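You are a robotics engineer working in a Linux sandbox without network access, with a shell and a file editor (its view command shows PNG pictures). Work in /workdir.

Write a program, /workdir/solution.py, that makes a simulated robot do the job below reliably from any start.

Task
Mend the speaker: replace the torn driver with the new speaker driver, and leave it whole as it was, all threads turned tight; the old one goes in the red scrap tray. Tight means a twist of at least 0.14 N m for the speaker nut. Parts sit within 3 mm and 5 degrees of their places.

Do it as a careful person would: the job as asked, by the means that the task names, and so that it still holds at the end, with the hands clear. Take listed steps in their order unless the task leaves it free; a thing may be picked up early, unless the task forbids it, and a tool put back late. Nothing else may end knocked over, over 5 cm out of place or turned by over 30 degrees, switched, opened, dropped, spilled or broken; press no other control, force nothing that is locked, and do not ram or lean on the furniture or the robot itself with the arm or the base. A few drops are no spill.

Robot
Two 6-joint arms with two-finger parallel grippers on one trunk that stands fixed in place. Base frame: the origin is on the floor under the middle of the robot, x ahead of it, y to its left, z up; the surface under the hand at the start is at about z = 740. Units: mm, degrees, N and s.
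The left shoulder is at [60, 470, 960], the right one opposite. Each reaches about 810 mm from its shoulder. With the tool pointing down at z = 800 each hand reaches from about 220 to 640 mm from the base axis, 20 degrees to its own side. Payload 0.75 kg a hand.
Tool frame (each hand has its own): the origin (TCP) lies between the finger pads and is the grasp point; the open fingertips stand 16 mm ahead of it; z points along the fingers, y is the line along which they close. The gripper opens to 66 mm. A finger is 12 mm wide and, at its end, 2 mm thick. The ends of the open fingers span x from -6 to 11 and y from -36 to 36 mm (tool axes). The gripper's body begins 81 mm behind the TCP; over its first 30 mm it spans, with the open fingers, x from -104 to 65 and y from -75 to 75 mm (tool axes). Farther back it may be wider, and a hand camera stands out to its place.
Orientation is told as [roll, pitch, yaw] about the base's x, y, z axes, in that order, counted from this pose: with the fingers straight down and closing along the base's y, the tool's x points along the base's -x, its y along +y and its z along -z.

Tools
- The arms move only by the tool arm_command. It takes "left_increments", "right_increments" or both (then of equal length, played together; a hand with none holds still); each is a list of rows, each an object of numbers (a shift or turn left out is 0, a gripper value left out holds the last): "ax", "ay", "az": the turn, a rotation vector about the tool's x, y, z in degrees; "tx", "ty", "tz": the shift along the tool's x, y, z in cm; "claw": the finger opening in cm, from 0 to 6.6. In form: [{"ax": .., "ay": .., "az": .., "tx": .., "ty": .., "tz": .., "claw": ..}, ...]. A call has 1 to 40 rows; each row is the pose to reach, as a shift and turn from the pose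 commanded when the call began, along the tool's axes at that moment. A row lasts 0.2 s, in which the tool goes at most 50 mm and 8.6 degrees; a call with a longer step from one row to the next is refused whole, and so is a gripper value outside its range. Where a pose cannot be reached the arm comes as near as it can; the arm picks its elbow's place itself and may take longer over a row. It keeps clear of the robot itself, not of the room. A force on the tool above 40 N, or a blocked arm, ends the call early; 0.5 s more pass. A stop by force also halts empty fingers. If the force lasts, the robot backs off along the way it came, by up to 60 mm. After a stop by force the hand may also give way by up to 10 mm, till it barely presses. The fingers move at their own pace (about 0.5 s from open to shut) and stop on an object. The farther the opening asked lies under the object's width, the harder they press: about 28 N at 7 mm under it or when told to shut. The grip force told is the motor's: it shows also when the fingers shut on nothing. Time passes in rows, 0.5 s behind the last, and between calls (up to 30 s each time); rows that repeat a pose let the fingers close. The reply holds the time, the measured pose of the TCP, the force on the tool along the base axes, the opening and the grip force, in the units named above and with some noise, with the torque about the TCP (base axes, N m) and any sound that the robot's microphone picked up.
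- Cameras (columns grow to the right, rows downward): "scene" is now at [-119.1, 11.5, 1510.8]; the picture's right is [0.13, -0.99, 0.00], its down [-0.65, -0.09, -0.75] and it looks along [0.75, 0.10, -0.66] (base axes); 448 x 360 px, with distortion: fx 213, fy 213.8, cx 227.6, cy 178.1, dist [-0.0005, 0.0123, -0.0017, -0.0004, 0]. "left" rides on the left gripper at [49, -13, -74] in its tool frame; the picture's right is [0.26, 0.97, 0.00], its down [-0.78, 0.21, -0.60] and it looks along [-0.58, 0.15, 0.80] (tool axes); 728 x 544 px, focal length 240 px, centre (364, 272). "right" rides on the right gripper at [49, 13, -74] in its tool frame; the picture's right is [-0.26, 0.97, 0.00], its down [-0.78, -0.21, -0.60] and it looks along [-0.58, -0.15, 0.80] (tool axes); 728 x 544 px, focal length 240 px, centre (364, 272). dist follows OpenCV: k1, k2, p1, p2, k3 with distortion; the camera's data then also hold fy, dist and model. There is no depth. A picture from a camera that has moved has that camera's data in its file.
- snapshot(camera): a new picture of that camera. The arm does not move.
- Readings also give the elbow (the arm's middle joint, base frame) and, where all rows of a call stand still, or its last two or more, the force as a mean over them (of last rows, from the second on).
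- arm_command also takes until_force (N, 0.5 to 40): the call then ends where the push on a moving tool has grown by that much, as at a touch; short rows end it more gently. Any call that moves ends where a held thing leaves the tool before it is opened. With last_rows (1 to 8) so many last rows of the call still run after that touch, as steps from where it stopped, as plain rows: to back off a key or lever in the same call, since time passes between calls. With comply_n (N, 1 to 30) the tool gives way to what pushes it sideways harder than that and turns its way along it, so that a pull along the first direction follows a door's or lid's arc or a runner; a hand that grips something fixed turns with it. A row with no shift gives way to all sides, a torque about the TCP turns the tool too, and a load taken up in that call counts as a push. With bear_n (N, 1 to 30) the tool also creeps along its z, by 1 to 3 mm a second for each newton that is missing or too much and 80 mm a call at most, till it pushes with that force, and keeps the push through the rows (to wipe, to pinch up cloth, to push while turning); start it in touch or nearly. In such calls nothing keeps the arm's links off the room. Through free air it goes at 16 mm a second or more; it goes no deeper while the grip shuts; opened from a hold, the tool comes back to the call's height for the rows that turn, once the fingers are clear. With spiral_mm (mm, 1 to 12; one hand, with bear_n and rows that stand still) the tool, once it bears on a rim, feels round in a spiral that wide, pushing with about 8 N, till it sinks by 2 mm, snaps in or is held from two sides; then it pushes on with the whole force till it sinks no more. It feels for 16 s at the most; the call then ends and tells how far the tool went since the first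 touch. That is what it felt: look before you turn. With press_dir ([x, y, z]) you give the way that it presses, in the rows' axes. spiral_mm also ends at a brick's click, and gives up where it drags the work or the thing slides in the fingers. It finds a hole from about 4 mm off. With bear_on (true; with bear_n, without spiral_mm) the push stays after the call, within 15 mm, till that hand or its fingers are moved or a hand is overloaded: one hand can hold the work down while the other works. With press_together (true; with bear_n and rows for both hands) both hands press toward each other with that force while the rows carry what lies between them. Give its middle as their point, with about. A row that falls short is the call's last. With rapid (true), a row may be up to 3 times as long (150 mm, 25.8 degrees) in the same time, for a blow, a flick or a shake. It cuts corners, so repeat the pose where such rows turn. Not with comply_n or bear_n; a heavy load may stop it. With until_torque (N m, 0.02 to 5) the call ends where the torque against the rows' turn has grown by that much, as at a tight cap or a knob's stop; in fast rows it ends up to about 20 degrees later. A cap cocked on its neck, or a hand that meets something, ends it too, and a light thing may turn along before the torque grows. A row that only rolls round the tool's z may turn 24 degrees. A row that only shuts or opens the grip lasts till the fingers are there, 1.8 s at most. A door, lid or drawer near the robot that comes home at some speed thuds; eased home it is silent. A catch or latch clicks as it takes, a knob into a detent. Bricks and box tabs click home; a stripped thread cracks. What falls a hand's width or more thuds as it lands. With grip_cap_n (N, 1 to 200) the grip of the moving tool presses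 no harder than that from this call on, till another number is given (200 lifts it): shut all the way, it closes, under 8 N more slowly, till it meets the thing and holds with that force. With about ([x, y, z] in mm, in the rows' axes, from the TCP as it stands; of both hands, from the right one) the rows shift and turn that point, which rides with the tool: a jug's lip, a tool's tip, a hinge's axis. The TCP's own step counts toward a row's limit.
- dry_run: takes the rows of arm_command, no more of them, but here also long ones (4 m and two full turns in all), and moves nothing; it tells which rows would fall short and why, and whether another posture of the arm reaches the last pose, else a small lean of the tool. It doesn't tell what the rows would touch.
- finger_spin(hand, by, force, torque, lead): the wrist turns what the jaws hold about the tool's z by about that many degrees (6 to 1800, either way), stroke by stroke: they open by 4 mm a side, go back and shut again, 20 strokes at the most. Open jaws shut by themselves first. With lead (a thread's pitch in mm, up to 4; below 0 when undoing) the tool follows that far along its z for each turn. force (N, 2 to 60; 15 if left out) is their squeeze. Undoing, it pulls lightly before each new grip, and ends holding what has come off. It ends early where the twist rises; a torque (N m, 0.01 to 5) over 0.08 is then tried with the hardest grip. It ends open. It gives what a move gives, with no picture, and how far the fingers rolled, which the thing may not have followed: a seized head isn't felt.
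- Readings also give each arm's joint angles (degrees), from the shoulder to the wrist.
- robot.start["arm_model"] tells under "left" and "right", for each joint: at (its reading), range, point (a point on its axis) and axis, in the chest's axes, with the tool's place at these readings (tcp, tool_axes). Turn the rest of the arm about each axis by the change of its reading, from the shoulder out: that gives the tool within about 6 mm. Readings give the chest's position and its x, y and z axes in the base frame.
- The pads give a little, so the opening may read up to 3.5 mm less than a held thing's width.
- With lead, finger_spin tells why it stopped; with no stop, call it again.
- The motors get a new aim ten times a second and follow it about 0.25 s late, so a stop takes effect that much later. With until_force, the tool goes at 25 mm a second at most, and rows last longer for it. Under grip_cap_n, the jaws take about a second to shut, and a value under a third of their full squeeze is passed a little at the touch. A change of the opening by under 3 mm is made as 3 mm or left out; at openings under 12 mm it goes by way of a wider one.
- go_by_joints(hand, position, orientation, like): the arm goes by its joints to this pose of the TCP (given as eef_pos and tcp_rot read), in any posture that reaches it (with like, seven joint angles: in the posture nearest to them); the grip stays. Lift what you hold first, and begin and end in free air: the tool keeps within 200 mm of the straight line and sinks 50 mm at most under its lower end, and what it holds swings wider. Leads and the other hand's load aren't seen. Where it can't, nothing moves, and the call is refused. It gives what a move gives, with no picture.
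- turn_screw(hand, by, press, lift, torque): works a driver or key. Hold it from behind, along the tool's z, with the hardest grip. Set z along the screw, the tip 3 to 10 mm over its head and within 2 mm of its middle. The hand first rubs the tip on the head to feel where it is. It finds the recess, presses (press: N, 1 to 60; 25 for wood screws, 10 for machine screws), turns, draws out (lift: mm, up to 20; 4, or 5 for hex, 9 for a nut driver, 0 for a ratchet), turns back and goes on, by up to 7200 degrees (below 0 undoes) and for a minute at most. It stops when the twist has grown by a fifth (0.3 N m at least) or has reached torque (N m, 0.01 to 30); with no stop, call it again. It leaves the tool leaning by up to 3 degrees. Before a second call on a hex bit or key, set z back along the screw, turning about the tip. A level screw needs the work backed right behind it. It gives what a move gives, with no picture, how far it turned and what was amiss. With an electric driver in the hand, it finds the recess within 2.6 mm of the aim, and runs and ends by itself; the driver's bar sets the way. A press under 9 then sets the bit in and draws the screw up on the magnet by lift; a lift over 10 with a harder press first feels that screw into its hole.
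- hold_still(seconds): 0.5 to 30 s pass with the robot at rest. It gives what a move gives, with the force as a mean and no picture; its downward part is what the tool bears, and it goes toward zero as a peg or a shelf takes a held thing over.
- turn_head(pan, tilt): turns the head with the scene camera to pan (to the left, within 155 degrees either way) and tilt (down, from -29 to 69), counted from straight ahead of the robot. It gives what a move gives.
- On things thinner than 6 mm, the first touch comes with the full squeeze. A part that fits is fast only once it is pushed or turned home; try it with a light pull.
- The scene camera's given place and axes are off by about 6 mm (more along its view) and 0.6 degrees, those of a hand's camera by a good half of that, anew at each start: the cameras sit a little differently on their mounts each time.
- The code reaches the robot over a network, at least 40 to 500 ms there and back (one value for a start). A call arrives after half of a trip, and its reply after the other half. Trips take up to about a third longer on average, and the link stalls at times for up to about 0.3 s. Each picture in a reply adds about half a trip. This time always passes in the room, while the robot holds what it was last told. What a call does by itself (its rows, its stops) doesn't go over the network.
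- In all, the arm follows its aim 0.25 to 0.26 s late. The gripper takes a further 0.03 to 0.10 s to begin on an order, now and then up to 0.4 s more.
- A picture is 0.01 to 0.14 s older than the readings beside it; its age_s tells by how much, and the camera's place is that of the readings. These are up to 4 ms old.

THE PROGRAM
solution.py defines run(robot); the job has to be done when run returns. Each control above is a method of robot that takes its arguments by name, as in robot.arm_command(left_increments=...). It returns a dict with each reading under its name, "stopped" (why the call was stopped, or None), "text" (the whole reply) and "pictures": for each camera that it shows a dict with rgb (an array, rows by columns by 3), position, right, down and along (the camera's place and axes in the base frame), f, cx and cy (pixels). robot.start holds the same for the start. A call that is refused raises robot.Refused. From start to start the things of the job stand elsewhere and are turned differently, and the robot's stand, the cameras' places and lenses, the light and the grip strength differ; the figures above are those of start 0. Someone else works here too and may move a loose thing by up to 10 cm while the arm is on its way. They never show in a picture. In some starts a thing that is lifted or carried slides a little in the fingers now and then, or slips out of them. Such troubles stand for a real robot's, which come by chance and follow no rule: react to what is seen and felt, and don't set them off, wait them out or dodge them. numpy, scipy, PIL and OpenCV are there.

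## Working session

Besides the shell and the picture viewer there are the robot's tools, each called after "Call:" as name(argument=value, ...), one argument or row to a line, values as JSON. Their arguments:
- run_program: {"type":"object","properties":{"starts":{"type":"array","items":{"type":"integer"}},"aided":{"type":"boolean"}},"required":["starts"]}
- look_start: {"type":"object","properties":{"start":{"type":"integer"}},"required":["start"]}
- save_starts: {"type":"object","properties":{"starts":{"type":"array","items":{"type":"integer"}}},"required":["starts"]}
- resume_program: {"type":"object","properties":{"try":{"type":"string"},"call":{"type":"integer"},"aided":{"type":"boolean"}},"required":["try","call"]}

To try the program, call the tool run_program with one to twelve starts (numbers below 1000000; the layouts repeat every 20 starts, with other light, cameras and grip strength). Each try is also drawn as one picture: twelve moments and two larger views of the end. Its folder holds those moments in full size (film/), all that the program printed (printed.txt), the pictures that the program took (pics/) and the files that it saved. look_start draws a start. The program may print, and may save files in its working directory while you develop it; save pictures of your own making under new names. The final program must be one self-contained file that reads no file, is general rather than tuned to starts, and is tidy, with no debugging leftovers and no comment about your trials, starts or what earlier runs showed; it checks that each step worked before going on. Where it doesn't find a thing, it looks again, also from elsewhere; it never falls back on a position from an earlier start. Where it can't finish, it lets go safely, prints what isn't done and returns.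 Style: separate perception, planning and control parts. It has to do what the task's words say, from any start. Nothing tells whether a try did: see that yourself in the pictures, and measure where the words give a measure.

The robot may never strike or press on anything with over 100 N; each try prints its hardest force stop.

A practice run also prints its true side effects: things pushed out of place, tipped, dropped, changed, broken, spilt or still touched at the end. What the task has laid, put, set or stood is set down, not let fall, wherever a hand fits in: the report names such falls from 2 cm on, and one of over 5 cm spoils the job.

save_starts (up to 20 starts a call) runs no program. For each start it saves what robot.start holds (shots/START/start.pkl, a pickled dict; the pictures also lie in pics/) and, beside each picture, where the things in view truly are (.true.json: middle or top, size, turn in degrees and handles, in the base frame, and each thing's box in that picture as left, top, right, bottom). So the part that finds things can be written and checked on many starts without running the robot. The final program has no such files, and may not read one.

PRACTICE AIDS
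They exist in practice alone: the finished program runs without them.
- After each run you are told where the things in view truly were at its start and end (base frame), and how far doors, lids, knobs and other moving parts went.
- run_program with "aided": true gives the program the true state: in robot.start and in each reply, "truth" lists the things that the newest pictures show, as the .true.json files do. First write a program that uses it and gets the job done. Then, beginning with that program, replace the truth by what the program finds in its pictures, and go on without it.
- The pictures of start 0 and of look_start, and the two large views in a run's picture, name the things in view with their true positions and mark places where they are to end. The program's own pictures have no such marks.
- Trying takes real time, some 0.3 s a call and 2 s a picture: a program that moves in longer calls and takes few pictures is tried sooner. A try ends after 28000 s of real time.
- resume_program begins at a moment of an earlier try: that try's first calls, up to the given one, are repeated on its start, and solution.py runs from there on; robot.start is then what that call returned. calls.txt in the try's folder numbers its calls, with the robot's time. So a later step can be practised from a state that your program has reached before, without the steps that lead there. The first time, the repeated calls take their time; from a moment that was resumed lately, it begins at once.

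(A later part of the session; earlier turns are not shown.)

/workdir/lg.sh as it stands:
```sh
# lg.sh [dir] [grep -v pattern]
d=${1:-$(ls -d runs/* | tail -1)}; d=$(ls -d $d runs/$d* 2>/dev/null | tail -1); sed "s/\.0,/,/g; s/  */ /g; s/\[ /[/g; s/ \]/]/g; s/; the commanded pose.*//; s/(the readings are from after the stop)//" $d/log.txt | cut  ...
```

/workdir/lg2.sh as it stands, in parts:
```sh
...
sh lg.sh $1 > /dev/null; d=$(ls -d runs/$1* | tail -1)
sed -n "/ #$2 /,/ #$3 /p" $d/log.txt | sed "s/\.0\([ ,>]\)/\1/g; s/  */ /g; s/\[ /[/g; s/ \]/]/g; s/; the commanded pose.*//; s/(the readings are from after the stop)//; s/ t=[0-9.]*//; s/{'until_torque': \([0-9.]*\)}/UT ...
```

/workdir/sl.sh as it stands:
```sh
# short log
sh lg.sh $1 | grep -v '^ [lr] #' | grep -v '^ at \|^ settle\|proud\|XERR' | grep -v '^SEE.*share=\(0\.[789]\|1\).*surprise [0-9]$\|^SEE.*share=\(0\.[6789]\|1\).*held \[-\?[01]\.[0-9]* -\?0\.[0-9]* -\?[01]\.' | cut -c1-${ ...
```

```bash
cd /workdir && sh sl.sh 031_start27 | head -150
```

```text
==== STEP 0 finding the speaker and the new driver call 0 real 0 cpu 1
SPOT speaker [(array([514., -103.]), 93, 109, 0.94), (array([580., -161.]), -178, 136, 0.36), (array([574., -48.]), -2, 90, 0.57), (array([574., -74.]), -171, 136, 0.35), (array([514., -102.
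SPOT new driver [(array([436., 178.]), 90, 66, 0.86), (array([614., 73.]), 90, 65, 0.42), (array([694., 295.]), 90, 66, 0.33), (array([656., 224.]), 90, 65, 0.31), (array([652., -84.]), 90, 
SPOT scrap tray [(array([447., -357.]), 172, 99, 0.82), (array([441., -359.]), 80, 99, 0.83)]
==== STEP 1 bringing the speaker within reach of both hands call 8 real 28 cpu 7
==== STEP 2 taking the grille off call 28 real 111 cpu 11
SEE 10 r speaker n=88 share=0.86 step [4. 4.6 -1.4 0.6 0.5 -0.4] surprise 17
==== STEP 3 taking the first nut off call 70 real 257 cpu 14
PULL 7.2 [-2.6 3.1 -0.7]
==== STEP 4 taking the second nut off call 130 real 501 cpu 17
PULL 4.6 [1.4 -1.3 -0.8]
SEE 20 l nut n=22 share=0.91 held [-4. 0. 0.1 0.1 -0. -0.]
==== STEP 5 taking the clamp plate off call 189 real 746 cpu 21
TROUBLE the clamp plate slipped out of the fingers 
SEE 26 l speaker n=72 share=0.39 step [-1.1 -2.2 -0.7 0.5 0. 0.5] surprise 2
SEE 27 l clamp plate n=140 share=1.00 part [-0.8 -0.7 0. 0.5 -0.2 0.3]
SEE 31 l clamp plate n=182 share=0.98 held [0.1 -0.1 2.5 0.4 0.2 -0.1]
==== STEP 6 finding the torn driver call 219 real 808 cpu 28
WELLS {-27.0: 0.9047619047619048, 27.0: 0.0}
==== STEP 7 putting the torn driver in the scrap tray call 221 real 811 cpu 29
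TROUBLE the torn driver slipped out of the fingers 
SEE 38 l torn driver n=66 share=0.86 part [2.4 1.1 -3.7 1.5 -2.6 0.]
TROUBLE the torn driver slipped out of the fingers 
SEE 44 l torn driver n=66 share=0.86 part [2.9 0.8 -3.6 2. -3.2 -0.]
==== STEP 8 fitting the new driver call 285 real 959 cpu 42
STAGE 16.0 (0, 0) [-1.1 1.9 10.2 0.8 0.5 -0.1] [-0.8 1.2 -0.7] true [1. -0.5 12.] yaw -178.0 tilt 0 body [368, 91, 789.0] -89.0 0
STAGE 6 (0, 0) [-1. 1.2 -1.3 0.5 0.5 0.1] [0.4 -0.9 -1.7] true [-0. -0.5 1.] yaw -178.0 tilt 2 body [368, 91, 789.0] -89.0 0
SEE 60 l new driver n=48 share=1.00 part [-0.4 0.2 -0.8 0.6 2.5 0.]
==== STEP 9 fitting the clamp plate call 313 real 1055 cpu 46
SEE 62 l clamp plate n=112 share=0.77 step [55.6 -2.4 -2. 0.2 0.2 -2.8] surprise 7523
TROUBLE the clamp plate has been moved 
SEE 67 l speaker n=125 share=0.79 step [-0.2 -1.3 2.6 -0.2 1.1 -0.3] surprise 12
STAGE 18.0 (0, 0) [-3. 0.8 10.6 0.7 0.7 -0.2] [-1.1 -0.4 -2.8] true [1. 1. 11.5] yaw -89.0 tilt 1 body [368, 91, 790.0] -89.0 0
STAGE 6 (0, 0) [-2.3 0.7 -0.7 0.4 0.4 -0.3] [-1.4 0.1 -2.1] true [1. -0. 0.5] yaw -89.0 tilt 1 body [368, 91, 789.0] -89.0 0
SEE 71 l clamp plate n=135 share=0.96 part [0. -0. -0.3 -0.2 -0.1 -0.]
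==== STEP 10 screwing the first nut on call 345 real 1148 cpu 52
STAGE 4.0 (0, 0) [-2.9 0.1 -1. 0.6 0.3 -0.] [3. -6.4 2.8] true [0. -1. 5.] yaw -77.0 tilt 0 body [367, 91, 789.0] -90.0 0
PULL 0.4 [-1.6 1.2 -4.9]
==== STEP 11 screwing the second nut on and tight call 402 real 1500 cpu 56
SEE 84 l nut n=29 share=0.93 step [0.2 -1.6 3.9 -0.2 -0.2 -0.] surprise 12
STAGE 4.0 (0, 0) [-1. 1.2 2.3 0.4 0.2 -0.2] [-2.1 0.9 1.1] true [1.6 -0.3 8.] yaw -171.0 tilt 1 body [352, 91, 789.0] -97.0 0
STAGE 4.0 (2, 0) [-0.2 2.6 2.7 0.2 -0.1 -0.1] [1.3 -0.5 2.] true [2.7 -1.2 9.] yaw -171.0 tilt 1 body [352, 91, 789.0] -97.0 0
STAGE 4.0 (-2, 0) [-3.4 0.1 -1. 0.7 0.7 -0.1] [0.6 1.4 -1.1] true [0.3 0.4 5.] yaw -171.0 tilt 0 body [351, 91, 789.0] -96.0 0
PULL 2.2 [4.4 -0.6 -2.6]
PULL 4.4 [-0.2 1.8 -5.6]
WRING 0.088 [0.09 0.04 0.12 0.13 0.16 0.22 0.14 0.14 0.16 0.1 0.01 0.02 0.11 0.18] 0.175
WRING 0.088 [0.18 0.14 0.22 0.1 0.14 0.05 0.06 0.14 0.25 0.26] 0.214
==== STEP 12 screwing the first nut tight call 509 real 2112 cpu 65
WRING 0.088 [0.03 0.03 -0.02 0.06 0.05 0.04 0.03 0.05 0.05 0.04 0.03 0.05 0.01 0.11 0.09 0.09 0.06 0.11 0.13 0.12 0.1 0.12 0.16 0.1 0.24 0.17] 0.169
WRING 0.088 [0.15 0.13 0.06 0.02 0.2 0.22 0.25] 0.224
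==== STEP 13 pressing the grille on call 565 real 2349 cpu 67
SEE 93 l grille n=64 share=1.00 step [-2.2 0.4 -0.8 0.1 0.3 0.] surprise 14
TROUBLE the left hand was stopped 
TROUBLE the left hand was stopped 
STAGE 33.0 (0, 0) [-1.1 3.7 26. 0.9 0.6 -0.] [1.9 -2.8 -2.1] true [3.7 1.7 24.] yaw -102.0 tilt 1 body [353, 97, 789.0] -101.0 0
STAGE 24.0 (0, 0) [-1.6 5.1 16.8 1.1 0.8 0.2] [0.2 2.4 -3.] true [4.5 2.9 15.] yaw -102.0 tilt 2 body [353, 97, 789.0] -101.0 0
STAGE 15.0 (0, 0) [-1.6 4.3 8.7 1.1 0.7 0.2] [0.6 1.6 -2.6] true [3.5 2.7 7.] yaw -102.0 tilt 1 body [353, 97, 789.0] -101.0 0
SEE 108 l grille n=66 share=1.00 part [0. 0.1 0.6 0.3 0.4 0.]
==== STEP 14 putting the speaker back call 641 real 2565 cpu 75
TROUBLE the speaker did not come up 
TROUBLE the speaker is out of reach 
TROUBLE the speaker is out of reach 
TROUBLE the right hand was stopped 
TROUBLE the speaker is out of reach 
TROUBLE the speaker is out of reach 
A nut is turned tight with 0.21 N m.
A nut is turned tight with 0.22 N m.
While letting go, there is no place within reach for the speaker.
While letting go, the right hand was stopped.
Stopped, as the speaker is out of reach. Not done: putting the speaker back; drawing the hands back.
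```

```bash
cd /workdir && sed -n '/STEP 4/,/SEE 24 /p' runs/031_start20/log.txt | sed "s/\.0\([ ,>]\)/\1/g; s/  */ /g; s/\[ /[/g; s/ \]/]/g; s/ t=[0-9.]*//; s/<body/<b/;" | grep -v '^ at \|^ settle' | cut -c1-250 | tail -62
```

```text
==== STEP 4 taking the second nut off call 137 real 555 cpu 19
 l #138 n=13 p=[349.8 132.2 909.5] q6=141 lag=[-0.4 -1.1 1.3 0. -0.6 -0.6] F=[4.3 -4.2 -1.6] T=[0.03 -0.01 0.06] w=65.5 g=0.1 <b 355 94 789 y-88 t0> <nut 265 -30 756 y-108 t0>
SEE 22 l speaker n=125 share=0.95 step [0.5 -0.8 0.2 -0.2 -0.1 -0.2] surprise 0
 l #140 n=3 p=[345.7 168. 855.5] q6=138 lag=[-0.4 1. -0.5 -0.3 0.1 -0.6] F=[-0.2 -0.7 1.7] T=[0.04 0.06 0.09] w=37.4 g=0 <b 355 94 789 y-88 t0> <nut 353 164 826 y-88 t0>
SEE 23 l speaker n=71 share=0.86 step [0.1 0.6 -0.8 0.2 -0.1 -0.] surprise 1
 l #142 n=19 p=[344.7 169.6 854.1] q6=138 lag=[0.1 0.2 -1. -0.5 0.2 0.2] F=[-2. 3.1 -0.5] T=[-0.09 0. 0.01] w=37.4 g=0 <b 355 94 789 y-88 t0> <nut 353 164 826 y-88 t0>
 l #143 n=19 p=[347.6 166.4 855.8] q6=138 lag=[-0.2 0. -0.3 0.1 0.3 -0.4] F=[-0.1 -0.9 -0.8] T=[0.04 0.06 0.] w=37.4 g=0.1 <b 355 94 789 y-88 t0> <nut 353 164 826 y-88 t0>
 l #144 n=16 p=[349.9 165.9 838.3] q6=138 lag=[0.1 -0. 0.1 -0.1 0.1 0.2] F=[0.2 -0.8 0.4] T=[0.05 0.08 0.01] w=37.4 g=0 <b 355 94 789 y-88 t0> <nut 353 164 826 y-88 t0>
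 l #145 n=2 p=[349.4 165.8 838.2] q6=138 lag=[0.1 -0. 0.1 -0.2 0.1 0.2] F=[-0.9 1.8 0.] T=[-0.06 -0.15 0.] w=21 g=28.8 <b 355 94 790 y-88 t1> <nut 353 164 826 y-87 t1>
 l #146 n=2 p=[349.2 166. 838.3] q6=138 lag=[0.1 0.1 -0.1 -0.2 -0. 0.2] F=[-0.9 0.7 0.4] T=[-0.03 -0.07 0.01] w=45.8 g=0 <b 355 94 789 y-88 t0> <nut 353 164 826 y-87 t0>
 l #147 n=17 p=[352.3 164. 837.8] q6=47 lag=[0.1 -0. -0. -0.1 -0.2 0.3] F=[-3.4 2.6 -0.4] T=[-0.04 -0.07 0.05] w=45.8 g=0.1 {'rapid': True} <b 355 94 789 y-88 t0> <nut 353 164 826 y-87 t0>
 XERR [-0.1 -1.1 -0.2]
 l #148 n=2 p=[352.6 163.7 837.9] q6=47 lag=[0.1 0. -0.1 -0.1 -0. 0.3] F=[-0.9 1.1 0.6] T=[0.12 0.14 0.] w=21 g=29 <b 355 94 789 y-88 t0> <nut 353 164 826 y-87 t0>
 l #149 n=15 p=[349.2 167.2 838.] q6=134 lag=[0.1 0.3 0.4 -0.2 -0.5 1.] F=[-1.6 1. 7.8] T=[-0.08 -0.06 -0.14] w=21 g=28.9 <b 355 94 789 y-88 t0> <nut 353 164 826 y0 t0>
 proud 0.19 twist -0.14
 l #150 n=2 p=[350.4 167.1 837.5] q6=134 lag=[0.1 -0.2 0.2 0. -0. -0.] F=[2.1 -2.4 -0.9] T=[0.07 -0.01 0.07] w=45.8 g=0.2 <b 355 94 789 y-88 t0> <nut 353 164 826 y0 t0>
 l #151 n=17 p=[349.5 164.5 836.9] q6=-134 lag=[0.3 -0.5 0.5 0.1 0. -0.2] F=[2.5 -1.8 -1.2] T=[-0.03 -0.07 0.02] w=45.8 g=0.2 {'rapid': True} <b 355 94 789 y-88 t0> <nut 353 164 826 y0 t0>
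 XERR [-3.4 0.3 -1.3]
 l #152 n=17 p=[346.5 164.2 837.9] q6=-135 lag=[0.1 -0.1 0.1 0. -0.1 0.2] F=[0.9 0. -0.9] T=[0.04 0.04 0.01] w=45.8 g=0 {'rapid': True} <b 355 94 789 y-88 t0> <nut 353 164 826 y0 t0>
 XERR [-0.4 -0.1 -0.3]
 l #153 n=2 p=[346.8 163.8 837.9] q6=-135 lag=[0.1 -0.1 0.1 0. 0. 0.3] F=[2.2 -0.6 -1.] T=[-0.07 0.14 0.01] w=21 g=28.4 <b 355 94 789 y-88 t0> <nut 353 164 826 y0 t0>
 l #154 n=16 p=[347.3 166. 838.5] q6=134 lag=[-0.2 -0. 0.1 -0.2 -0.6 0.6] F=[-1. -0.8 3.1] T=[0.11 0.13 -0.1] w=21 g=28.9 {'rapid': True} <b 354 94 789 y-88 t0> <nut 351 164 827 y-91 t0>
 proud 0.79 twist -0.1
 l #155 n=2 p=[347.9 165.4 838.5] q6=134 lag=[0.1 -0.3 0.4 -0.2 -0.4 0.2] F=[0.6 -1. 0.2] T=[-0.04 0.05 0.] w=45.8 g=0 <b 354 94 789 y-88 t0> <nut 351 164 827 y-91 t0>
 l #156 n=17 p=[343.1 162.8 837.] q6=-134 lag=[0.1 -0.5 0.3 -0.1 0. -0.] F=[2.4 -3. -2.6] T=[0. -0.07 0.05] w=45.8 g=0.1 {'rapid': True} <b 354 94 789 y-88 t0> <nut 351 164 827 y-91 t0>
 XERR [1. -0.4 -1.9]
 l #157 n=2 p=[343.2 163.6 837.1] q6=-134 lag=[0.2 -0.5 0.2 0. -0.1 -0.] F=[3.7 -3.8 0.7] T=[0.17 0.1 0.12] w=21 g=29.3 <b 354 94 789 y-88 t0> <nut 351 164 827 y-91 t0>
 l #158 n=16 p=[349.1 169.8 837.4] q6=135 lag=[0.4 -0.4 0.3 -0.1 -0.8 0.8] F=[0. 0.3 -0.8] T=[-0.09 0.09 -0.07] w=21 g=29.5 {'rapid': True} <b 356 97 789 y-87 t0> <nut 353 166 827 y178 t0>
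 proud 1.39 twist -0.07
 l #159 n=2 p=[349.7 168.8 836.9] q6=135 lag=[0. -0.6 0.4 -0.2 -0.1 0.] F=[2.9 -4. -2.2] T=[0.1 0.02 0.07] w=45.8 g=0 <b 356 97 789 y-87 t0> <nut 353 166 827 y178 t0>
 l #160 n=17 p=[345.1 166.3 838.] q6=-134 lag=[-0.1 -0.7 0.4 0.1 -0.1 0.] F=[1.5 -2.8 -3.1] T=[-0.02 -0.1 0.03] w=45.8 g=0 {'rapid': True} <b 286 92 778 y-90 t90> <nut 248 162 778 y90 t90>
 XERR [0.9 -0.7 -1.4]
 l #161 n=2 p=[345.2 166.4 838.2] q6=-134 lag=[-0.1 -0.7 0.5 0.2 -0.2 -0.] F=[2.6 -2.3 -3.1] T=[-0.08 -0.04 0.03] w=0 g=21.4 <b 286 92 778 y-90 t90> <nut 248 162 778 y90 t90>
 l #162 n=2 p=[345.1 166.8 838.8] q6=-134 lag=[0. 0. 0.1 -0. -0.2 0.] F=[-2.9 1.7 0.5] T=[0. -0.07 -0.02] w=38.1 g=0.1 <b 286 92 778 y-90 t90> <nut 248 162 778 y90 t90>
 l #163 n=4 p=[344.1 167.8 861.9] q6=-134 lag=[0. -0.7 -0.5 -0.1 0.2 0.1] F=[0.1 -0.7 -2.9] T=[-0.03 -0.08 -0.01] w=38.1 g=0 <b 286 92 778 y-90 t90> <nut 248 162 778 y90 t90>
TROUBLE the fingers did not hold the nut 
 l #164 n=2 p=[344. 167.9 862.3] q6=-134 lag=[0. -0. 0.1 -0. -0.2 0.] F=[-1.8 2.2 -0.2] T=[-0.04 -0.08 0.05] w=53.9 g=0.1 <b 286 92 778 y-90 t90> <nut 248 162 778 y90 t90>
 l #165 n=3 p=[344.5 167.1 891.7] q6=-134 lag=[-0. -1. 0.1 0. -0. -0.1] F=[0.4 0.1 -2.7] T=[-0.03 -0.07 0.06] w=53.9 g=0.1 <b 286 92 778 y-90 t90> <nut 248 162 778 y90 t90>
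 l #166 n=40 p=[346.8 144.9 902.8] q6=94 lag=[0.3 0.3 -0.2 0.1 -0.2 0.6] F=[-3.6 4.7 -0.4] T=[-0.04 -0.03 -0.08] w=66.1 g=0.1 <b 286 92 778 y-90 t90> <nut 248 162 778 y90 t90>
 l #167 n=11 p=[347.1 140. 904.5] q6=140 lag=[0.3 0.4 -0.5 -0. 0.3 1.] F=[-2. 2.1 0.3] T=[0. -0.03 -0.08] w=66.1 g=0 <b 286 92 778 y-90 t90> <nut 248 162 778 y90 t90>
SEE 24 l speaker n=127 share=0.10 step [-24.6 0.8 -0.3 0. 0. -17.5] surprise 7
```

```bash
cd /workdir && cat > cl.sh <<'EOF'
# cl.sh run 'from regex' 'to regex' [width]
d=$(ls -d runs/$1* | tail -1)
sed -n "/$2/,/$3/p" $d/log.txt | sed "s/\.0\([ ,>]\)/\1/g; s/  */ /g; s/\[ /[/g; s/ \]/]/g; s/ t=[0-9.]*//; s/<body/<b/; s/<clamp/<c/; s/{'rapid': True}/R/; s/{'until_torque': \([0-9.]*\)}/UT\1/; s/{'rapid': True, 'until_torque': \([0-9.]*\)}/RUT\1/; s/(the readings are from after the stop)//" | grep -v '^ at \|^ settle' | cut -c1-${4:-250}
EOF
sh cl.sh 031_start27 'STEP 13' 'STAGE 33' 330 | head -80
```

```text
==== STEP 13 pressing the grille on call 565 real 2349 cpu 67
 l #566 n=9 p=[500.2 89.6 860.2] q6=135 lag=[0.3 0.4 -0.9 -0.5 -0.3 -0.] F=[-9.1 8.3 -0.6] T=[-0.02 -0.01 -0.05] w=65.9 g=0.1 <b 353 97 789 y-101 t0> <grille 523 96 771 y-90 t0>
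SEE 92 l grille n=73 share=0.99 step [2.9 -2.1 3.1 -0.6 -0.3 0.3] surprise 6
 l #568 n=2 p=[515.4 105.7 806.] q6=132 lag=[0.2 -0.4 0.3 -0.6 0. -0.6] F=[6.9 -5. -1.2] T=[-0.02 0.03 0.03] w=65.9 g=0.1 <b 353 97 789 y-101 t0> <grille 523 96 771 y-90 t0>
SEE 93 l grille n=64 share=1.00 step [-2.2 0.4 -0.8 0.1 0.3 0.] surprise 14
 l #570 n=20 p=[514.2 102.8 817.3] q6=133 lag=[0.2 -0.1 0.2 -0.3 -0.2 -0.4] F=[-2.9 2.5 -0.3] T=[0. -0.08 0.] w=65.9 g=0.1 <b 353 97 789 y-101 t0> <grille 523 96 771 y-90 t0>
 l #571 n=19 p=[512. 103.9 812.7] q6=132 lag=[0.2 0. -0.9 -0.2 0.4 0.] F=[0.1 -0.1 -0.9] T=[0.05 0.02 -0.03] w=65.9 g=0.1 <b 353 97 789 y-101 t0> <grille 523 96 771 y-90 t0>
 l #572 n=19 p=[514.1 102.1 812.8] q6=132 lag=[0.1 -0.2 -0.5 -0. 0.8 -0.] F=[9.1 -6.4 0.3] T=[0.07 0.05 -0.02] w=65.9 g=0 <b 353 97 789 y-101 t0> <grille 523 96 771 y-90 t0>
 l #573 n=19 p=[513. 101.3 817.9] q6=132 lag=[-0. 0.1 -0. -0. -0.1 -0.1] F=[3. -2.3 0.4] T=[-0.02 0.07 0.03] w=65.9 g=0 <b 353 97 789 y-101 t0> <grille 523 96 771 y-90 t0>
 l #574 n=29 p=[521.3 98.3 807.4] q6=132 lag=[0.2 2.7 0.8 -0. -0.9 0.2] F=[-3.3 4.9 19.1] T=[0.27 0.69 -0.27] w=65.9 g=0 <b 353 97 789 y-101 t0> <grille 525 95 771 y-89 t0>
 l #575 n=27 p=[521.1 98.7 807.9] q6=132 lag=[0. 0. 0. 0. 0. 0.] F=[-7. 5.9 2.2] T=[0.03 0.04 -0.01] w=65.9 g=0.1 stopped in row 8 (left hand): the force on the tool passed its limit at 47 N  <b 353 97 789 y-101 t0> <grille 525 94 771 y-89 t0>
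TROUBLE the left hand was stopped 
 l #576 n=2 p=[521.2 98.5 808.1] q6=132 lag=[-0. -0.1 0.2 0. -0.1 -0.] F=[-6.4 5.3 0.7] T=[0.07 0.06 0.] w=65.9 g=0 <b 353 97 789 y-101 t0> <grille 525 94 771 y-89 t0>
 l #577 n=3 p=[520.9 99.4 830.] q6=132 lag=[-0. -1.5 -0.2 0.1 0.5 0.3] F=[1.2 -2.3 -1.8] T=[0. -0.04 -0.03] w=65.9 g=0.1 <b 353 97 789 y-101 t0> <grille 525 94 771 y-89 t0>
 l #578 n=35 p=[513.2 126.2 862.8] q6=-55 lag=[-0.3 -1.2 0.3 0. 0.1 -0.3] F=[6.7 -4.3 -1.3] T=[0.02 -0.05 0.06] w=65.9 g=0 <b 353 97 789 y-101 t0> <grille 525 94 771 y-89 t0>
SEE 94 l grille n=75 share=0.96 step [-0.5 1.8 -0.1 0.5 0.2 0.8] surprise 3
 l #580 n=3 p=[511.5 96.2 814.1] q6=-52 lag=[0. 0.4 -0.2 0. -0.3 0.1] F=[-8.1 6.7 0.4] T=[0. 0.06 -0.08] w=65.9 g=0.1 <b 353 97 789 y-101 t0> <grille 525 94 771 y-89 t0>
SEE 95 l grille n=64 share=1.00 step [-0.1 0.4 0. 0.2 0.3 -0.] surprise 1
 l #582 n=19 p=[514.7 97.1 814.] q6=-52 lag=[0. -0.6 0.7 0. -0.3 0.3] F=[3.5 -3.6 -0.7] T=[0.02 0.08 0.01] w=65.9 g=0 <b 353 97 789 y-101 t0> <grille 525 94 771 y-89 t0>
 l #583 n=19 p=[514.1 96. 819.2] q6=-52 lag=[-0.1 0.3 -0.1 0.1 0.3 -0.1] F=[-3.5 2.6 -0.5] T=[0.01 -0.04 0.06] w=65.9 g=0.1 <b 353 97 789 y-101 t0> <grille 525 94 771 y-89 t0>
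 l #584 n=19 p=[514. 98.5 816.2] q6=-52 lag=[0.1 -0.1 0. -0. -0.2 -0.] F=[-1.3 1. -0.6] T=[-0.01 -0.09 0.03] w=65.9 g=0 <b 353 97 789 y-101 t0> <grille 525 94 771 y-89 t0>
 l #585 n=29 p=[513.1 97.7 774.9] q6=-52 lag=[-0. -0.1 -0. -0.1 -0.1 -0.2] F=[-6.3 4.5 0.4] T=[0. -0.05 -0.01] w=65.9 g=0.1 <b 353 97 789 y-101 t0> <grille 525 94 771 y-89 t0>
 l #586 n=2 p=[513.4 97.4 775.2] q6=-52 lag=[-0. 0. -0. -0. 0.1 -0.] F=[2.7 -1.1 1.8] T=[0.31 0.18 0.03] w=55.1 g=29.2 <b 353 97 789 y-101 t0> <grille 524 94 771 y-89 t0>
SEE 96 l grille n=64 share=0.89 held [-0.9 -0.1 0.1 0.2 -0.1 0.1]
 l #588 n=23 p=[513.2 98.4 784.9] q6=-52 lag=[0. -0.5 -0.3 0.2 0.4 0.] F=[2.5 -1.1 -2.3] T=[-0.01 0.01 -0.03] w=55.1 g=28.3 <b 353 97 789 y-101 t0> <grille 524 95 781 y-89 t0>
 l #589 n=12 p=[449.4 35.8 790.2] q6=-44 lag=[-0.1 0.8 -0.1 0.5 0.6 -0.4] F=[0.2 -1.4 1.6] T=[0.05 0.01 0.03] w=55.1 g=28.6 <b 353 97 789 y-101 t0> <grille 460 33 786 y-90 t1>
SEE 97 l grille n=64 share=0.88 held [0.2 -0. 0.1 0.1 0.1 -0.]
 l #591 n=7 p=[451.3 38.7 775.2] q6=-45 lag=[-0.3 1.2 -0.7 0.5 0.2 -0.2] F=[-7.3 7.4 5.2] T=[0.28 0.14 -0.04] w=55.1 g=29.1 <b 353 97 789 y-101 t0> <grille 462 35 771 y-90 t1>
 l #592 n=3 p=[451.6 38.5 774.9] q6=-45 lag=[-0.2 1.2 0.2 0.1 -0.3 0.] F=[-0.6 2.5 6.6] T=[0.26 0.3 -0.02] w=55.1 g=28.8 <b 353 97 789 y-101 t0> <grille 462 35 771 y-90 t1>
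 l #593 n=2 p=[451.6 39.2 774.2] q6=-45 lag=[0. -0.1 -0. 0.2 -0.1 -0.1] F=[2.7 -2.7 -1.4] T=[0.03 0.04 -0.02] w=65.9 g=0.2 <b 353 97 789 y-101 t0> <grille 462 35 771 y-90 t0>
 l #594 n=6 p=[451.4 41.5 816.3] q6=-44 lag=[-0. -1. -0.4 0.4 0.1 0.1] F=[0.9 -0.9 -3.3] T=[-0.06 -0.02 -0.03] w=65.9 g=0 <b 353 97 789 y-101 t0> <grille 462 35 771 y-90 t0>
 l #595 n=38 p=[440.9 23.8 864.] q6=143 lag=[0. 0.1 0.4 0.3 -0. 0.3] F=[1.1 -2.6 0.7] T=[0.04 0.04 -0.04] w=65.9 g=0 <b 353 97 789 y-101 t0> <grille 462 35 771 y-90 t0>
SEE 98 l grille n=87 share=0.98 step [2.6 -3.5 -0.4 -0.4 -0. -0.5] surprise 3
 l #597 n=3 p=[453.8 41.6 807.8] q6=140 lag=[-0.3 -0.2 0.3 0.4 0.1 -0.6] F=[5. -6.2 -0.2] T=[0.03 0.05 0.04] w=65.9 g=0.1 <b 353 97 789 y-101 t0> <grille 462 35 771 y-90 t0>
SEE 99 l grille n=65 share=0.98 step [-1.2 0.3 -0. 0.1 0.2 -0.] surprise 4
 l #599 n=20 p=[452.3 41. 814.6] q6=140 lag=[-0.1 -0.4 0.4 0.2 -0.6 0.] F=[-4. 4.4 -1.] T=[-0.02 -0.05 0.1] w=65.9 g=0 <b 353 97 789 y-101 t0> <grille 462 35 771 y-90 t0>
 l #600 n=19 p=[453.1 40.7 816.9] q6=140 lag=[-0. 0.2 -0.4 0.1 0.2 -0.1] F=[-6.1 4.6 -1.1] T=[-0.05 -0.01 0.01] w=65.9 g=0.1 <b 353 97 789 y-101 t0> <grille 462 35 771 y-90 t0>
 l #601 n=29 p=[459.9 36.8 807.6] q6=140 lag=[0.3 2.5 1.1 -0.1 -1.6 0.6] F=[-6.7 9. 21.3] T=[0.39 0.95 -0.37] w=65.9 g=0 <b 353 97 789 y-101 t0> <grille 463 35 771 y-90 t0>
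 l #602 n=27 p=[459.9 37.1 808.1] q6=139 lag=[0. 0. 0. 0. 0. 0.] F=[3.4 -3.5 5.2] T=[0.13 0.24 -0.06] w=65.9 g=0 stopped in row 8 (left hand): the force on the tool passed its limit at 41 N  <b 353 97 789 y-101 t0> <grille 463 35 771 y-90 t0>
TROUBLE the left hand was stopped 
 l #603 n=2 p=[459.9 37. 808.1] q6=139 lag=[-0. -0. 0. 0. -0. -0.] F=[3.3 -3.4 3.9] T=[0.1 0.23 -0.09] w=65.9 g=0.1 <b 353 97 789 y-101 t0> <grille 463 35 771 y-90 t0>
 l #604 n=3 p=[457.5 39.6 830.6] q6=140 lag=[0. -0.7 -1.7 -0. 1. 0.3] F=[0.6 -0.3 -3.2] T=[-0.07 -0.07 -0.06] w=65.9 g=0 <b 353 97 789 y-101 t0> <grille 463 35 771 y-90 t0>
 l #605 n=3 p=[439.6 22.6 867.7] q6=142 lag=[0.1 1.3 -1.1 -0.1 0.9 0.4] F=[-7.2 9.7 0.1] T=[-0.04 0.02 -0.04] w=65.9 g=0 <b 353 97 789 y-101 t0> <grille 463 35 771 y-90 t0>
SEE 100 l grille n=92 share=0.99 step [0.7 -0.2 0.4 -0.3 0. 0.] surprise 1
 l #607 n=3 p=[459. 38.3 825.9] q6=140 lag=[-0. 0.7 2.1 0. -0.9 -0.] F=[0.4 -1. 0.8] T=[0.03 0.02 0.07] w=65.9 g=0 <b 353 97 789 y-101 t0> <grille 463 35 771 y-90 t0>
SEE 101 l grille n=69 share=0.97 step [-0.5 -0.2 -0.2 -0.1 0.3 -0.] surprise 1
 l #609 n=20 p=[451.9 42. 812.3] q6=140 lag=[0. -0.1 -0.7 -0.2 0.2 0.] F=[5.4 -5.6 -1.2] T=[0.01 0.01 0.07] w=65.9 g=0 <b 353 97 789 y-101 t0> <grille 463 35 771 y-90 t0>
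 l #610 n=19 p=[455.4 39.4 819.9] q6=140 lag=[-0. 0.1 0.4 0.2 -0. -0.1] F=[2.5 -1.5 -0.7] T=[-0.03 0.02 -0.01] w=65.9 g=0 <b 353 97 789 y-101 t0> <grille 463 35 771 y-90 t0>
 l #611 n=19 p=[453.1 40.7 816.4] q6=140 lag=[-0. 0.2 -0.5 0. 0.2 0.2] F=[2.4 -2.3 -0.6] T=[-0.09 0. -0.02] w=65.9 g=0.1 <b 353 97 789 y-101 t0> <grille 463 35 771 y-90 t0>
 l #612 n=29 p=[454.7 40.1 778.6] q6=140 lag=[0. 0.1 0.2 0. -0.2 -0.2] F=[-2.6 2.3 1.1] T=[-0.08 -0.01 -0.01] w=65.9 g=0 <b 353 97 789 y-101 t0> <grille 463 35 771 y-90 t0>
 l #613 n=19 p=[454.7 39.6 775.6] q6=140 lag=[0. -0.1 0.2 -0. 0.2 0.1] F=[5.6 -5.5 -0.9] T=[0. 0.07 -0.04] w=65.9 g=0.1 <b 353 97 789 y-101 t0> <grille 463 35 771 y-90 t0>
 l #614 n=2 p=[454.6 39.6 775.3] q6=140 lag=[-0. -0.1 0. -0. 0.1 0.2] F=[6.9 -7.5 0.8] T=[0.1 0.17 0.03] w=55.1 g=29.4 <b 353 97 789 y-101 t0> <grille 464 35 771 y-90 t0>
SEE 102 l grille n=64 share=0.88 held [0.4 0.1 -0.3 -0.2 0.4 -0.5]
 l #616 n=23 p=[454.4 41.4 785.4] q6=140 lag=[0. -0.5 -0.1 0.3 -0. -0.2] F=[7.9 -9. -2.3] T=[-0.01 0.05 -0.06] w=55.1 g=28.9 <b 353 97 789 y-101 t0> <grille 464 36 781 y-90 t0>
 l #617 n=11 p=[434.5 88.1 866.] q6=131 lag=[-0.2 0.8 0.6 -0. -0.3 -0.3] F=[0. -0.9 1.6] T=[0. 0.07 0.08] w=55.1 g=28.9 <b 353 97 789 y-101 t0> <grille 444 83 862 y-97 t1>
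SEE 103 l grille n=64 share=0.86 held [0. -0. -0. -0. 0.2 0.]
SEE 104 l speaker n=79 share=0.80 step [7.5 0.5 -0.6 0.1 0.5 -4.2] surprise 3
 l #619 n=2 p=[406.4 85.5 861.9] q6=130 lag=[0.1 -1.4 1.1 -0.1 -0.5 -0.5] F=[6.6 -6.1 -2.4] T=[-0.01 0.07 0.08] w=55.1 g=29.4 <b 353 97 789 y-101 t0> <grille 416 81 856 y-102 t1>
 l #620 n=19 p=[402.5 90.9 860.] q6=129 lag=[-0.1 0. -0.8 -0. -0.1 -0.] F=[0.7 -1.8 -1.] T=[0. -0.06 0.03] w=55.1 g=29.5 <b 353 97 789 y-101 t0> <grille 412 86 855 y-102 t1>
SEE 105 l grille n=64 share=0.84 held [0. -0. 0. 0. -0. -0.]
SEE 106 l speaker n=30 share=0.93 step [-0.5 0.1 -0.7 -0. -0. -0.2] surprise 2
 l #622 n=6 p=[341.7 103. 862.1] q6=134 lag=[0.2 0.8 -0.2 0.1 -0.5 0.2] F=[2. -0.2 0.4] T=[0.06 0.01 -0.1] w=55.1 g=29.4 <b 353 97 789 y-101 t0> <grille 351 99 857 y-102 t1>
 l #623 n=19 p=[339.9 105.2 857.8] q6=134 lag=[-0. 0.2 -1.2 0. 0.1 -0.1] F=[-1. 0.5 -2.1] T=[-0.01 -0.07 -0.02] w=55.1 g=29.2 <b 353 97 789 y-101 t0> <grille 349 101 852 y-102 t1>
 l #624 n=19 p=[343.2 101.9 859.7] q6=134 lag=[0. -0. -0.3 0. 0. -0.1] F=[0.1 0.4 -1.5] T=[0.03 0.07 0.03] w=55.1 g=28.7 <b 353 97 789 y-101 t0> <grille 352 98 854 y-102 t0>
 l #625 n=20 p=[342.5 104.5 847.] q6=134 lag=[0.1 -0.2 -0.1 0. 0.2 0.1] F=[1.9 -2.8 -2.1] T=[0.01 -0.04 0.02] w=55.1 g=29.1 <b 353 97 789 y-101 t0> <grille 352 101 841 y-102 t1>
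STAGE 33 (0, 0) [-1.1 3.7 26. 0.9 0.6 -0.] [1.9 -2.8 -2.1] true [3.7 1.7 24.] yaw -102 tilt 1 body [353, 97, 789.0] -101 0
```

```bash
cd /workdir && sh cl.sh 031_start27 'STEP 14' 'ZZZ' 330 | head -50
```

```text
==== STEP 14 putting the speaker back call 641 real 2565 cpu 75
 l #642 n=26 p=[335.1 468.6 997.1] q6=2 lag=[0.5 -0.1 -1.4 -1.4 0.5 0.7] F=[0.3 -0.1 -3.4] T=[-0.02 -0.08 0.09] w=65.9 g=0 <b 353 97 789 y-101 t0>
 r #643 n=24 p=[339. 63.9 897.8] q6=-21 lag=[0.4 -0.3 -0.8 1. -0.2 -0.4] F=[-4.3 -7.2 -0.2] T=[0.04 -0.04 -0.05] w=65.9 g=0.1 <b 353 97 789 y-101 t0>
SEE 109 r speaker n=101 share=0.98 step [-0.9 0.7 1.6 -0.1 -0.2 -0.2] surprise 2
 r #645 n=3 p=[342.2 97.7 849.] q6=-19 lag=[0.2 -0.7 0.2 0.6 -0.5 0.3] F=[-5.4 -8.8 -0.4] T=[-0.02 -0.04 0.08] w=65.9 g=0 <b 353 97 789 y-101 t0>
SEE 110 r speaker n=66 share=1.00 step [-0.9 -0.6 0.4 -0.3 0.2 -0.1] surprise 3
 r #647 n=21 p=[342.9 96.8 846.9] q6=-19 lag=[0.1 -1.7 0.5 0.3 -0.4 -0.1] F=[0.7 1. -0.4] T=[0.07 -0.02 -0.02] w=65.9 g=0 <b 353 97 789 y-101 t0>
 r #648 n=21 p=[342. 99. 864.1] q6=-19 lag=[-0. 0.2 -0.1 -0. -0.2 0.] F=[-4.2 -6.2 -0.7] T=[0.05 -0.04 -0.01] w=65.9 g=0.2 <b 353 97 789 y-101 t0>
 r #649 n=35 p=[343.9 101.4 800.5] q6=-21 lag=[-0. -0.4 0.8 0.2 -0.1 -0.] F=[2.4 3. -1.3] T=[-0.13 0.01 0.] w=65.9 g=0.1 <b 353 97 789 y-101 t0>
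 r #650 n=2 p=[343.9 102.3 800.6] q6=-20 lag=[-0. -0.1 0.2 0. 0.1 -0.1] F=[-1.1 -1.5 0.1] T=[0.32 -0.17 -0.07] w=55.9 g=29.2 heard: pop <b 353 97 789 y-101 t0>
SEE 111 r speaker n=38 share=0.74 held [-1.5 -0.1 -0. -0.1 0.2 -0.]
 r #652 n=23 p=[345.6 100.3 804.3] q6=-20 lag=[0.2 -2.4 -0.9 0.2 -0.1 -0.1] F=[5.8 11.7 -10.8] T=[-0.04 0.01 -0.01] w=55.9 g=28.9 <b 355 95 793 y-102 t1>
TROUBLE the speaker did not come up 
 r #653 n=2 p=[345. 100.5 804.7] q6=-20 lag=[0. -1.3 -1. -0.2 -0.5 0.] F=[-3. -2.4 -9.3] T=[0.08 -0.09 -0.03] w=55.9 g=28.8 <b 354 95 793 y-102 t1>
 r #654 n=3 p=[341.3 94.1 806.] q6=-20 lag=[0. -4.3 -2. -0.3 0.2 0.6] F=[7. 14.2 -17.7] T=[0.1 -0.02 0.06] w=55.9 g=29.1 <b 350 89 795 y-101 t3>
TROUBLE the speaker is out of reach 
 r #655 n=2 p=[342.3 96.3 808.1] q6=-20 lag=[0. -1.4 -0.5 -0. -0.2 0.] F=[6.5 12.7 -11.8] T=[-0.06 0.03 -0.04] w=55.9 g=29.6 <b 351 91 797 y-102 t2>
 r #656 n=3 p=[341.6 95.6 824.3] q6=-19 lag=[0. -4.1 0.4 -0.2 -1.2 0.4] F=[8.9 16.6 -16.1] T=[0.09 -0.04 0.06] w=55.9 g=28.9 <b 350 90 813 y-101 t4>
TROUBLE the speaker is out of reach 
 r #657 n=2 p=[342.8 97. 825.] q6=-19 lag=[-0. -1.4 -0.6 0.2 -0.2 -0.3] F=[9.6 17.2 -12.8] T=[-0.08 -0.01 -0.03] w=55.9 g=28.7 <b 351 91 814 y-102 t3>
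 r #658 n=3 p=[339.3 90.6 828.7] q6=-19 lag=[0. 0. 0. 0. 0. 0.] F=[1.1 2.7 -4.6] T=[-0.05 0.05 0.] w=55.9 g=29 stopped in row 3 (right hand): the arm was blocked <b 348 84 818 y-102 t6>
TROUBLE the right hand was stopped 
 r #659 n=2 p=[340.9 93.4 833.] q6=-19 lag=[-0. -1.3 -0.3 0.1 -0.2 0.] F=[-3.4 -6.7 -8.7] T=[0.1 -0.09 -0.04] w=55.9 g=28.5 <b 349 87 822 y-102 t5>
 r #660 n=3 p=[341.7 92. 850.9] q6=-18 lag=[0. -3.4 -0.7 0.3 -0.3 0.3] F=[3.7 8.1 -11.7] T=[0.09 -0.06 0.05] w=55.9 g=29.2 <b 350 86 840 y-102 t6>
TROUBLE the speaker is out of reach 
 r #661 n=2 p=[342.8 94.2 854.2] q6=-18 lag=[-0. -1.4 -0.3 0.1 -0.3 -0.1] F=[-1.5 -2.9 -9.2] T=[0.11 -0.03 0.] w=55.9 g=28.5 <b 351 88 843 y-102 t5>
 r #662 n=3 p=[344.1 95.2 882.2] q6=-18 lag=[0. -2.6 -0.5 0. -0.2 0.5] F=[2.9 5. -11.2] T=[0.07 -0.06 0.06] w=55.9 g=28.7 <b 353 89 871 y-102 t5>
TROUBLE the speaker is out of reach 
 r #663 n=26 p=[343.8 76.6 836.7] q6=-16 lag=[0. 0. 0. 0. 0. 0.] F=[-3.8 -7.3 -7.1] T=[0.02 -0.12 -0.06] w=55.9 g=29.4 stopped in row 3 (right hand): the force on the tool passed its limit at 44 N  <b 352 70 825 y-104 t2>
```

```bash
cd /workdir && for r in runs/028* runs/030* runs/031*; do echo == $r; grep -h 'heard\|STEP 1[34]\|STEP [12] ' $r/log.txt | sed "s/  */ /g; s/lag=[^]]*]//; s/T=[^]]*]//" | cut -c1-230; done; sh cl.sh 031_start27 'STAGE 15' 'STEP 14' 300
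```

```text
== runs/028_start13
==== STEP 1 bringing the speaker within reach of both hands call 8 real 21 cpu 10
==== STEP 2 taking the grille off call 44 real 113 cpu 17
 l #70 t=174.7 n=2 p=[342.4 85.8 822.2] q6=115  F=[ -1. 1.6 -19. ]  w=55.1 heard: pop <body 344.0 89.0 789.0 y-91.0 t0> <grille 344.0 89.0 817.0 y-91.0 t0>
== runs/028_start5
==== STEP 1 bringing the speaker within reach of both hands call 7 real 19 cpu 9
==== STEP 2 taking the grille off call 41 real 105 cpu 17
 l #65 t=152.1 n=2 p=[354.5 88.2 827.2] q6=118  F=[-4.6 5.6 -7.3]  w=55.2 heard: pop <body 359.0 88.0 789.0 y-90.0 t0> <grille 360.0 88.0 820.0 y-90.0 t0>
==== STEP 13 pressing the grille on call 465 real 1761 cpu 75
 l #494 t=1267.2 n=2 p=[331.3 60.2 825.3] q6=141  F=[ 2.1 -2.3 19.8]  w=55.2 heard: snap <body 335.0 61.0 789.0 y-97.0 t0> <grille 335.0 61.0 817.0 y-96.0 t0>
==== STEP 14 putting the speaker back call 499 real 1871 cpu 82
== runs/030_start24
==== STEP 1 bringing the speaker within reach of both hands call 8 real 21 cpu 9
==== STEP 2 taking the grille off call 44 real 102 cpu 14
 l #71 t=183.2 n=2 p=[353.7 99.9 825.6] q6=114  F=[-4.1 4.8 -7.7]  w=55.1 g=32.9 heard: pop <body 347.0 105.0 789.0 y-89.0 t0> <grille 348.0 104.0 821.0 y-89.0 t0>
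==== STEP 13 pressing the grille on call 533 real 1751 cpu 80
 l #565 t=1554.2 n=14 p=[324.7 123.2 832.5] q6=142  F=[-0.1 -0.9 8.3]  w=55.1 g=33.6 heard: snap <body 314.0 131.0 789.0 y-89.0 t0> <grille 314.0 131.0 817.0 y-89.0 t0>
==== STEP 14 putting the speaker back call 569 real 1865 cpu 93
== runs/030_start29
==== STEP 1 bringing the speaker within reach of both hands call 8 real 21 cpu 9
==== STEP 2 taking the grille off call 28 real 77 cpu 12
 l #55 t=143.0 n=2 p=[351.8 93. 824.6] q6=113  F=[-1.9 5. -7.5]  w=55.2 g=33.1 heard: pop <body 358.0 90.0 789.0 y-91.0 t0> <grille 359.0 89.0 821.0 y-91.0 t0>
== runs/031_start20
==== STEP 1 bringing the speaker within reach of both hands call 8 real 28 cpu 7
==== STEP 2 taking the grille off call 45 real 147 cpu 12
 l #67 t=172.9 n=2 p=[355.9 100.5 823.3] q6=115  F=[-2.5 3. -3.8]  w=54.9 g=28.7 heard: pop <body 360.0 96.0 789.0 y-90.0 t0> <grille 360.0 95.0 820.0 y-90.0 t0>
== runs/031_start27
==== STEP 1 bringing the speaker within reach of both hands call 8 real 28 cpu 7
==== STEP 2 taking the grille off call 28 real 111 cpu 11
 l #59 t=145.9 n=2 p=[359.5 96.7 833. ] q6=118  F=[-6.3 7. -7.3]  w=55.1 g=28.9 heard: pop <body 371.0 92.0 789.0 y-90.0 t0> <grille 374.0 87.0 829.0 y-90.0 t2>
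==== STEP 13 pressing the grille on call 565 real 2349 cpu 67
 l #636 t=1661.1 n=2 p=[343.6 100.6 821.7] q6=134  F=[ 1.7 -1.6 23.1]  w=55.1 g=28.7 heard: snap <body 353.0 97.0 789.0 y-101.0 t0> <grille 353.0 97.0 817.0 y-102.0 t0>
==== STEP 14 putting the speaker back call 641 real 2565 cpu 75
 r #650 t=1699.2 n=2 p=[343.9 102.3 800.6] q6=-20  F=[-1.1 -1.5 0.1]  w=55.9 g=29.2 heard: pop <body 353.0 97.0 789.0 y-101.0 t0>
== runs/031_start37
==== STEP 1 bringing the speaker within reach of both hands call 20 real 55 cpu 15
==== STEP 2 taking the grille off call 41 real 131 cpu 18
 l #66 t=167.7 n=2 p=[356.4 86.8 832.9] q6=120  F=[-2.5 4.3 -7.3]  w=55.2 g=32.7 heard: pop <body 360.0 87.0 789.0 y-92.0 t0> <grille 363.0 82.0 828.0 y-92.0 t1>
==== STEP 13 pressing the grille on call 496 real 2316 cpu 64
 l #566 t=1681.0 n=2 p=[331.4 107.8 820. ] q6=147  F=[ 1.2 0.1 17.7]  w=55.2 g=32.6 heard: snap <body 337.0 100.0 789.0 y-93.0 t0> <grille 337.0 100.0 817.0 y-93.0 t0>
==== STEP 14 putting the speaker back call 571 real 2602 cpu 118
== runs/031_start39
==== STEP 1 bringing the speaker within reach of both hands call 8 real 29 cpu 7
==== STEP 2 taking the grille off call 43 real 146 cpu 12
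 r #66 t=173.6 n=3 p=[363.1 49.5 776.4] q6=-125  F=[-2.4 -7.7 30.3]  w=55.8 g=32.8 heard: pop <body 365.0 100.0 789.0 y-90.0 t0> <grille 365.0 100.0 820.0 y-90.0 t0>
==== STEP 13 pressing the grille on call 482 real 2094 cpu 58
 l #504 t=1415.5 n=14 p=[326. 108. 822.4] q6=153  F=[0.2 0. 6. ]  w=55.1 g=33.1 heard: snap <body 329.0 106.0 789.0 y-81.0 t0> <grille 329.0 106.0 817.0 y-81.0 t0>
==== STEP 14 putting the speaker back call 508 real 2165 cpu 62
STAGE 15 (0, 0) [-1.6 4.3 8.7 1.1 0.7 0.2] [0.6 1.6 -2.6] true [3.5 2.7 7.] yaw -102 tilt 1 body [353, 97, 789.0] -101 0
 l #628 n=14 p=[343.6 100.9 823.5] q6=134 lag=[0. 0.9 0.3 -0.1 -0.1 -0.2] F=[-2.3 3.8 4.5] T=[-0.15 0.19 0.13] w=55.1 g=29.4 <b 353 97 789 y-101 t0> <grille 353 97 818 y-102 t0>
 l #629 n=2 p=[343.7 100.7 823.3] q6=134 lag=[0. 1.1 0.5 -0.1 -0.1 -0.2] F=[0.9 -0.9 9.3] T=[0.16 0.53 0.04] w=55.1 g=28.4 <b 353 97 789 y-101 t0> <grille 353 97 818 y-102 t0>
 l #630 n=2 p=[343.6 100.7 823.2] q6=134 lag=[0.1 1.4 0.6 -0.2 0.1 -0.1] F=[-0.6 0. 10.7] T=[0.1 0.47 0.08] w=55.1 g=28.6 <b 353 97 789 y-101 t0> <grille 353 97 818 y-102 t0>
 l #631 n=2 p=[343.6 100.7 823.1] q6=134 lag=[0.1 1.7 0.8 -0.2 0.1 -0.1] F=[1.1 -0.7 12.8] T=[0.21 0.36 0.06] w=55.1 g=28.9 <b 353 97 789 y-101 t0> <grille 353 97 818 y-102 t0>
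 l #632 n=2 p=[343.7 100.7 823.] q6=134 lag=[0. 1.9 1. -0.2 0. -0.2] F=[-1.3 1.3 14.8] T=[-0.04 0.29 0.09] w=55.1 g=28.9 <b 353 97 789 y-101 t0> <grille 353 97 818 y-102 t0>
 l #633 n=2 p=[343.8 100.7 822.8] q6=134 lag=[0. 2.1 1.2 -0.2 0.1 -0.2] F=[0.6 -0.4 16.] T=[-0.01 0.34 0.05] w=55.1 g=29.4 <b 353 97 789 y-101 t0> <grille 353 97 818 y-101 t0>
 l #634 n=2 p=[343.8 100.8 822.6] q6=134 lag=[0.1 2.4 1.3 -0.2 0.1 -0.2] F=[1.1 -2.1 18.1] T=[0.05 0.31 0.09] w=55.1 g=29 <b 353 97 789 y-101 t0> <grille 353 97 818 y-101 t0>
 l #635 n=2 p=[343.9 101.1 822.4] q6=134 lag=[0.1 2.6 1.6 -0.2 -0. -0.1] F=[-1.7 1.2 19.9] T=[-0.05 0.04 0.14] w=55.1 g=28.8 <b 353 97 789 y-101 t0> <grille 353 97 818 y-102 t0>
 l #636 n=2 p=[343.6 100.6 821.7] q6=134 lag=[0.1 2.8 1.7 -0.3 0.2 -0.1] F=[1.7 -1.6 23.1] T=[0.18 0.54 0.04] w=55.1 g=28.7 heard: snap <b 353 97 789 y-101 t0> <grille 353 97 817 y-102 t0>
 l #637 n=3 p=[343.8 100.6 822.3] q6=134 lag=[0. 0.1 0.2 -0.1 -0.3 -0.2] F=[0.3 0.5 -2.7] T=[0.05 -0.18 0.15] w=55.1 g=28.7 <b 353 97 789 y-101 t0> <grille 353 97 817 y-102 t0>
 l #638 n=2 p=[343.2 101.7 822.6] q6=134 lag=[0.1 0.1 -0.1 -0.1 -0.2 0.1] F=[-0.9 1. -0.7] T=[0.03 -0.02 -0.04] w=65.9 g=0.1 <b 353 97 789 y-101 t0> <grille 353 97 817 y-102 t0>
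 l #639 n=6 p=[342.4 102.9 867.2] q6=134 lag=[0.1 -0.9 -0.2 -0.1 -0.1 0.] F=[0.8 -0.1 -3.2] T=[-0.06 -0.07 -0.07] w=65.9 g=0.1 <b 353 97 789 y-101 t0> <grille 353 97 817 y-102 t0>
 l #640 n=1 p=[344.2 102. 854.6] q6=134 lag=[-0.3 1.2 0. 0.3 -0.1 -0.3] F=[-0.3 -1.4 1.1] T=[0.04 0.01 -0.01] w=65.9 g=0 <b 353 97 789 y-101 t0> <grille 353 97 817 y-102 t0>
SEE 107 l speaker n=66 share=1.00 step [0.8 -0.8 1.7 -0.4 0.2 0.2] surprise 4
SEE 108 l grille n=66 share=1.00 part [0. 0.1 0.6 0.3 0.4 0.]
==== STEP 14 putting the speaker back call 641 real 2565 cpu 75
```

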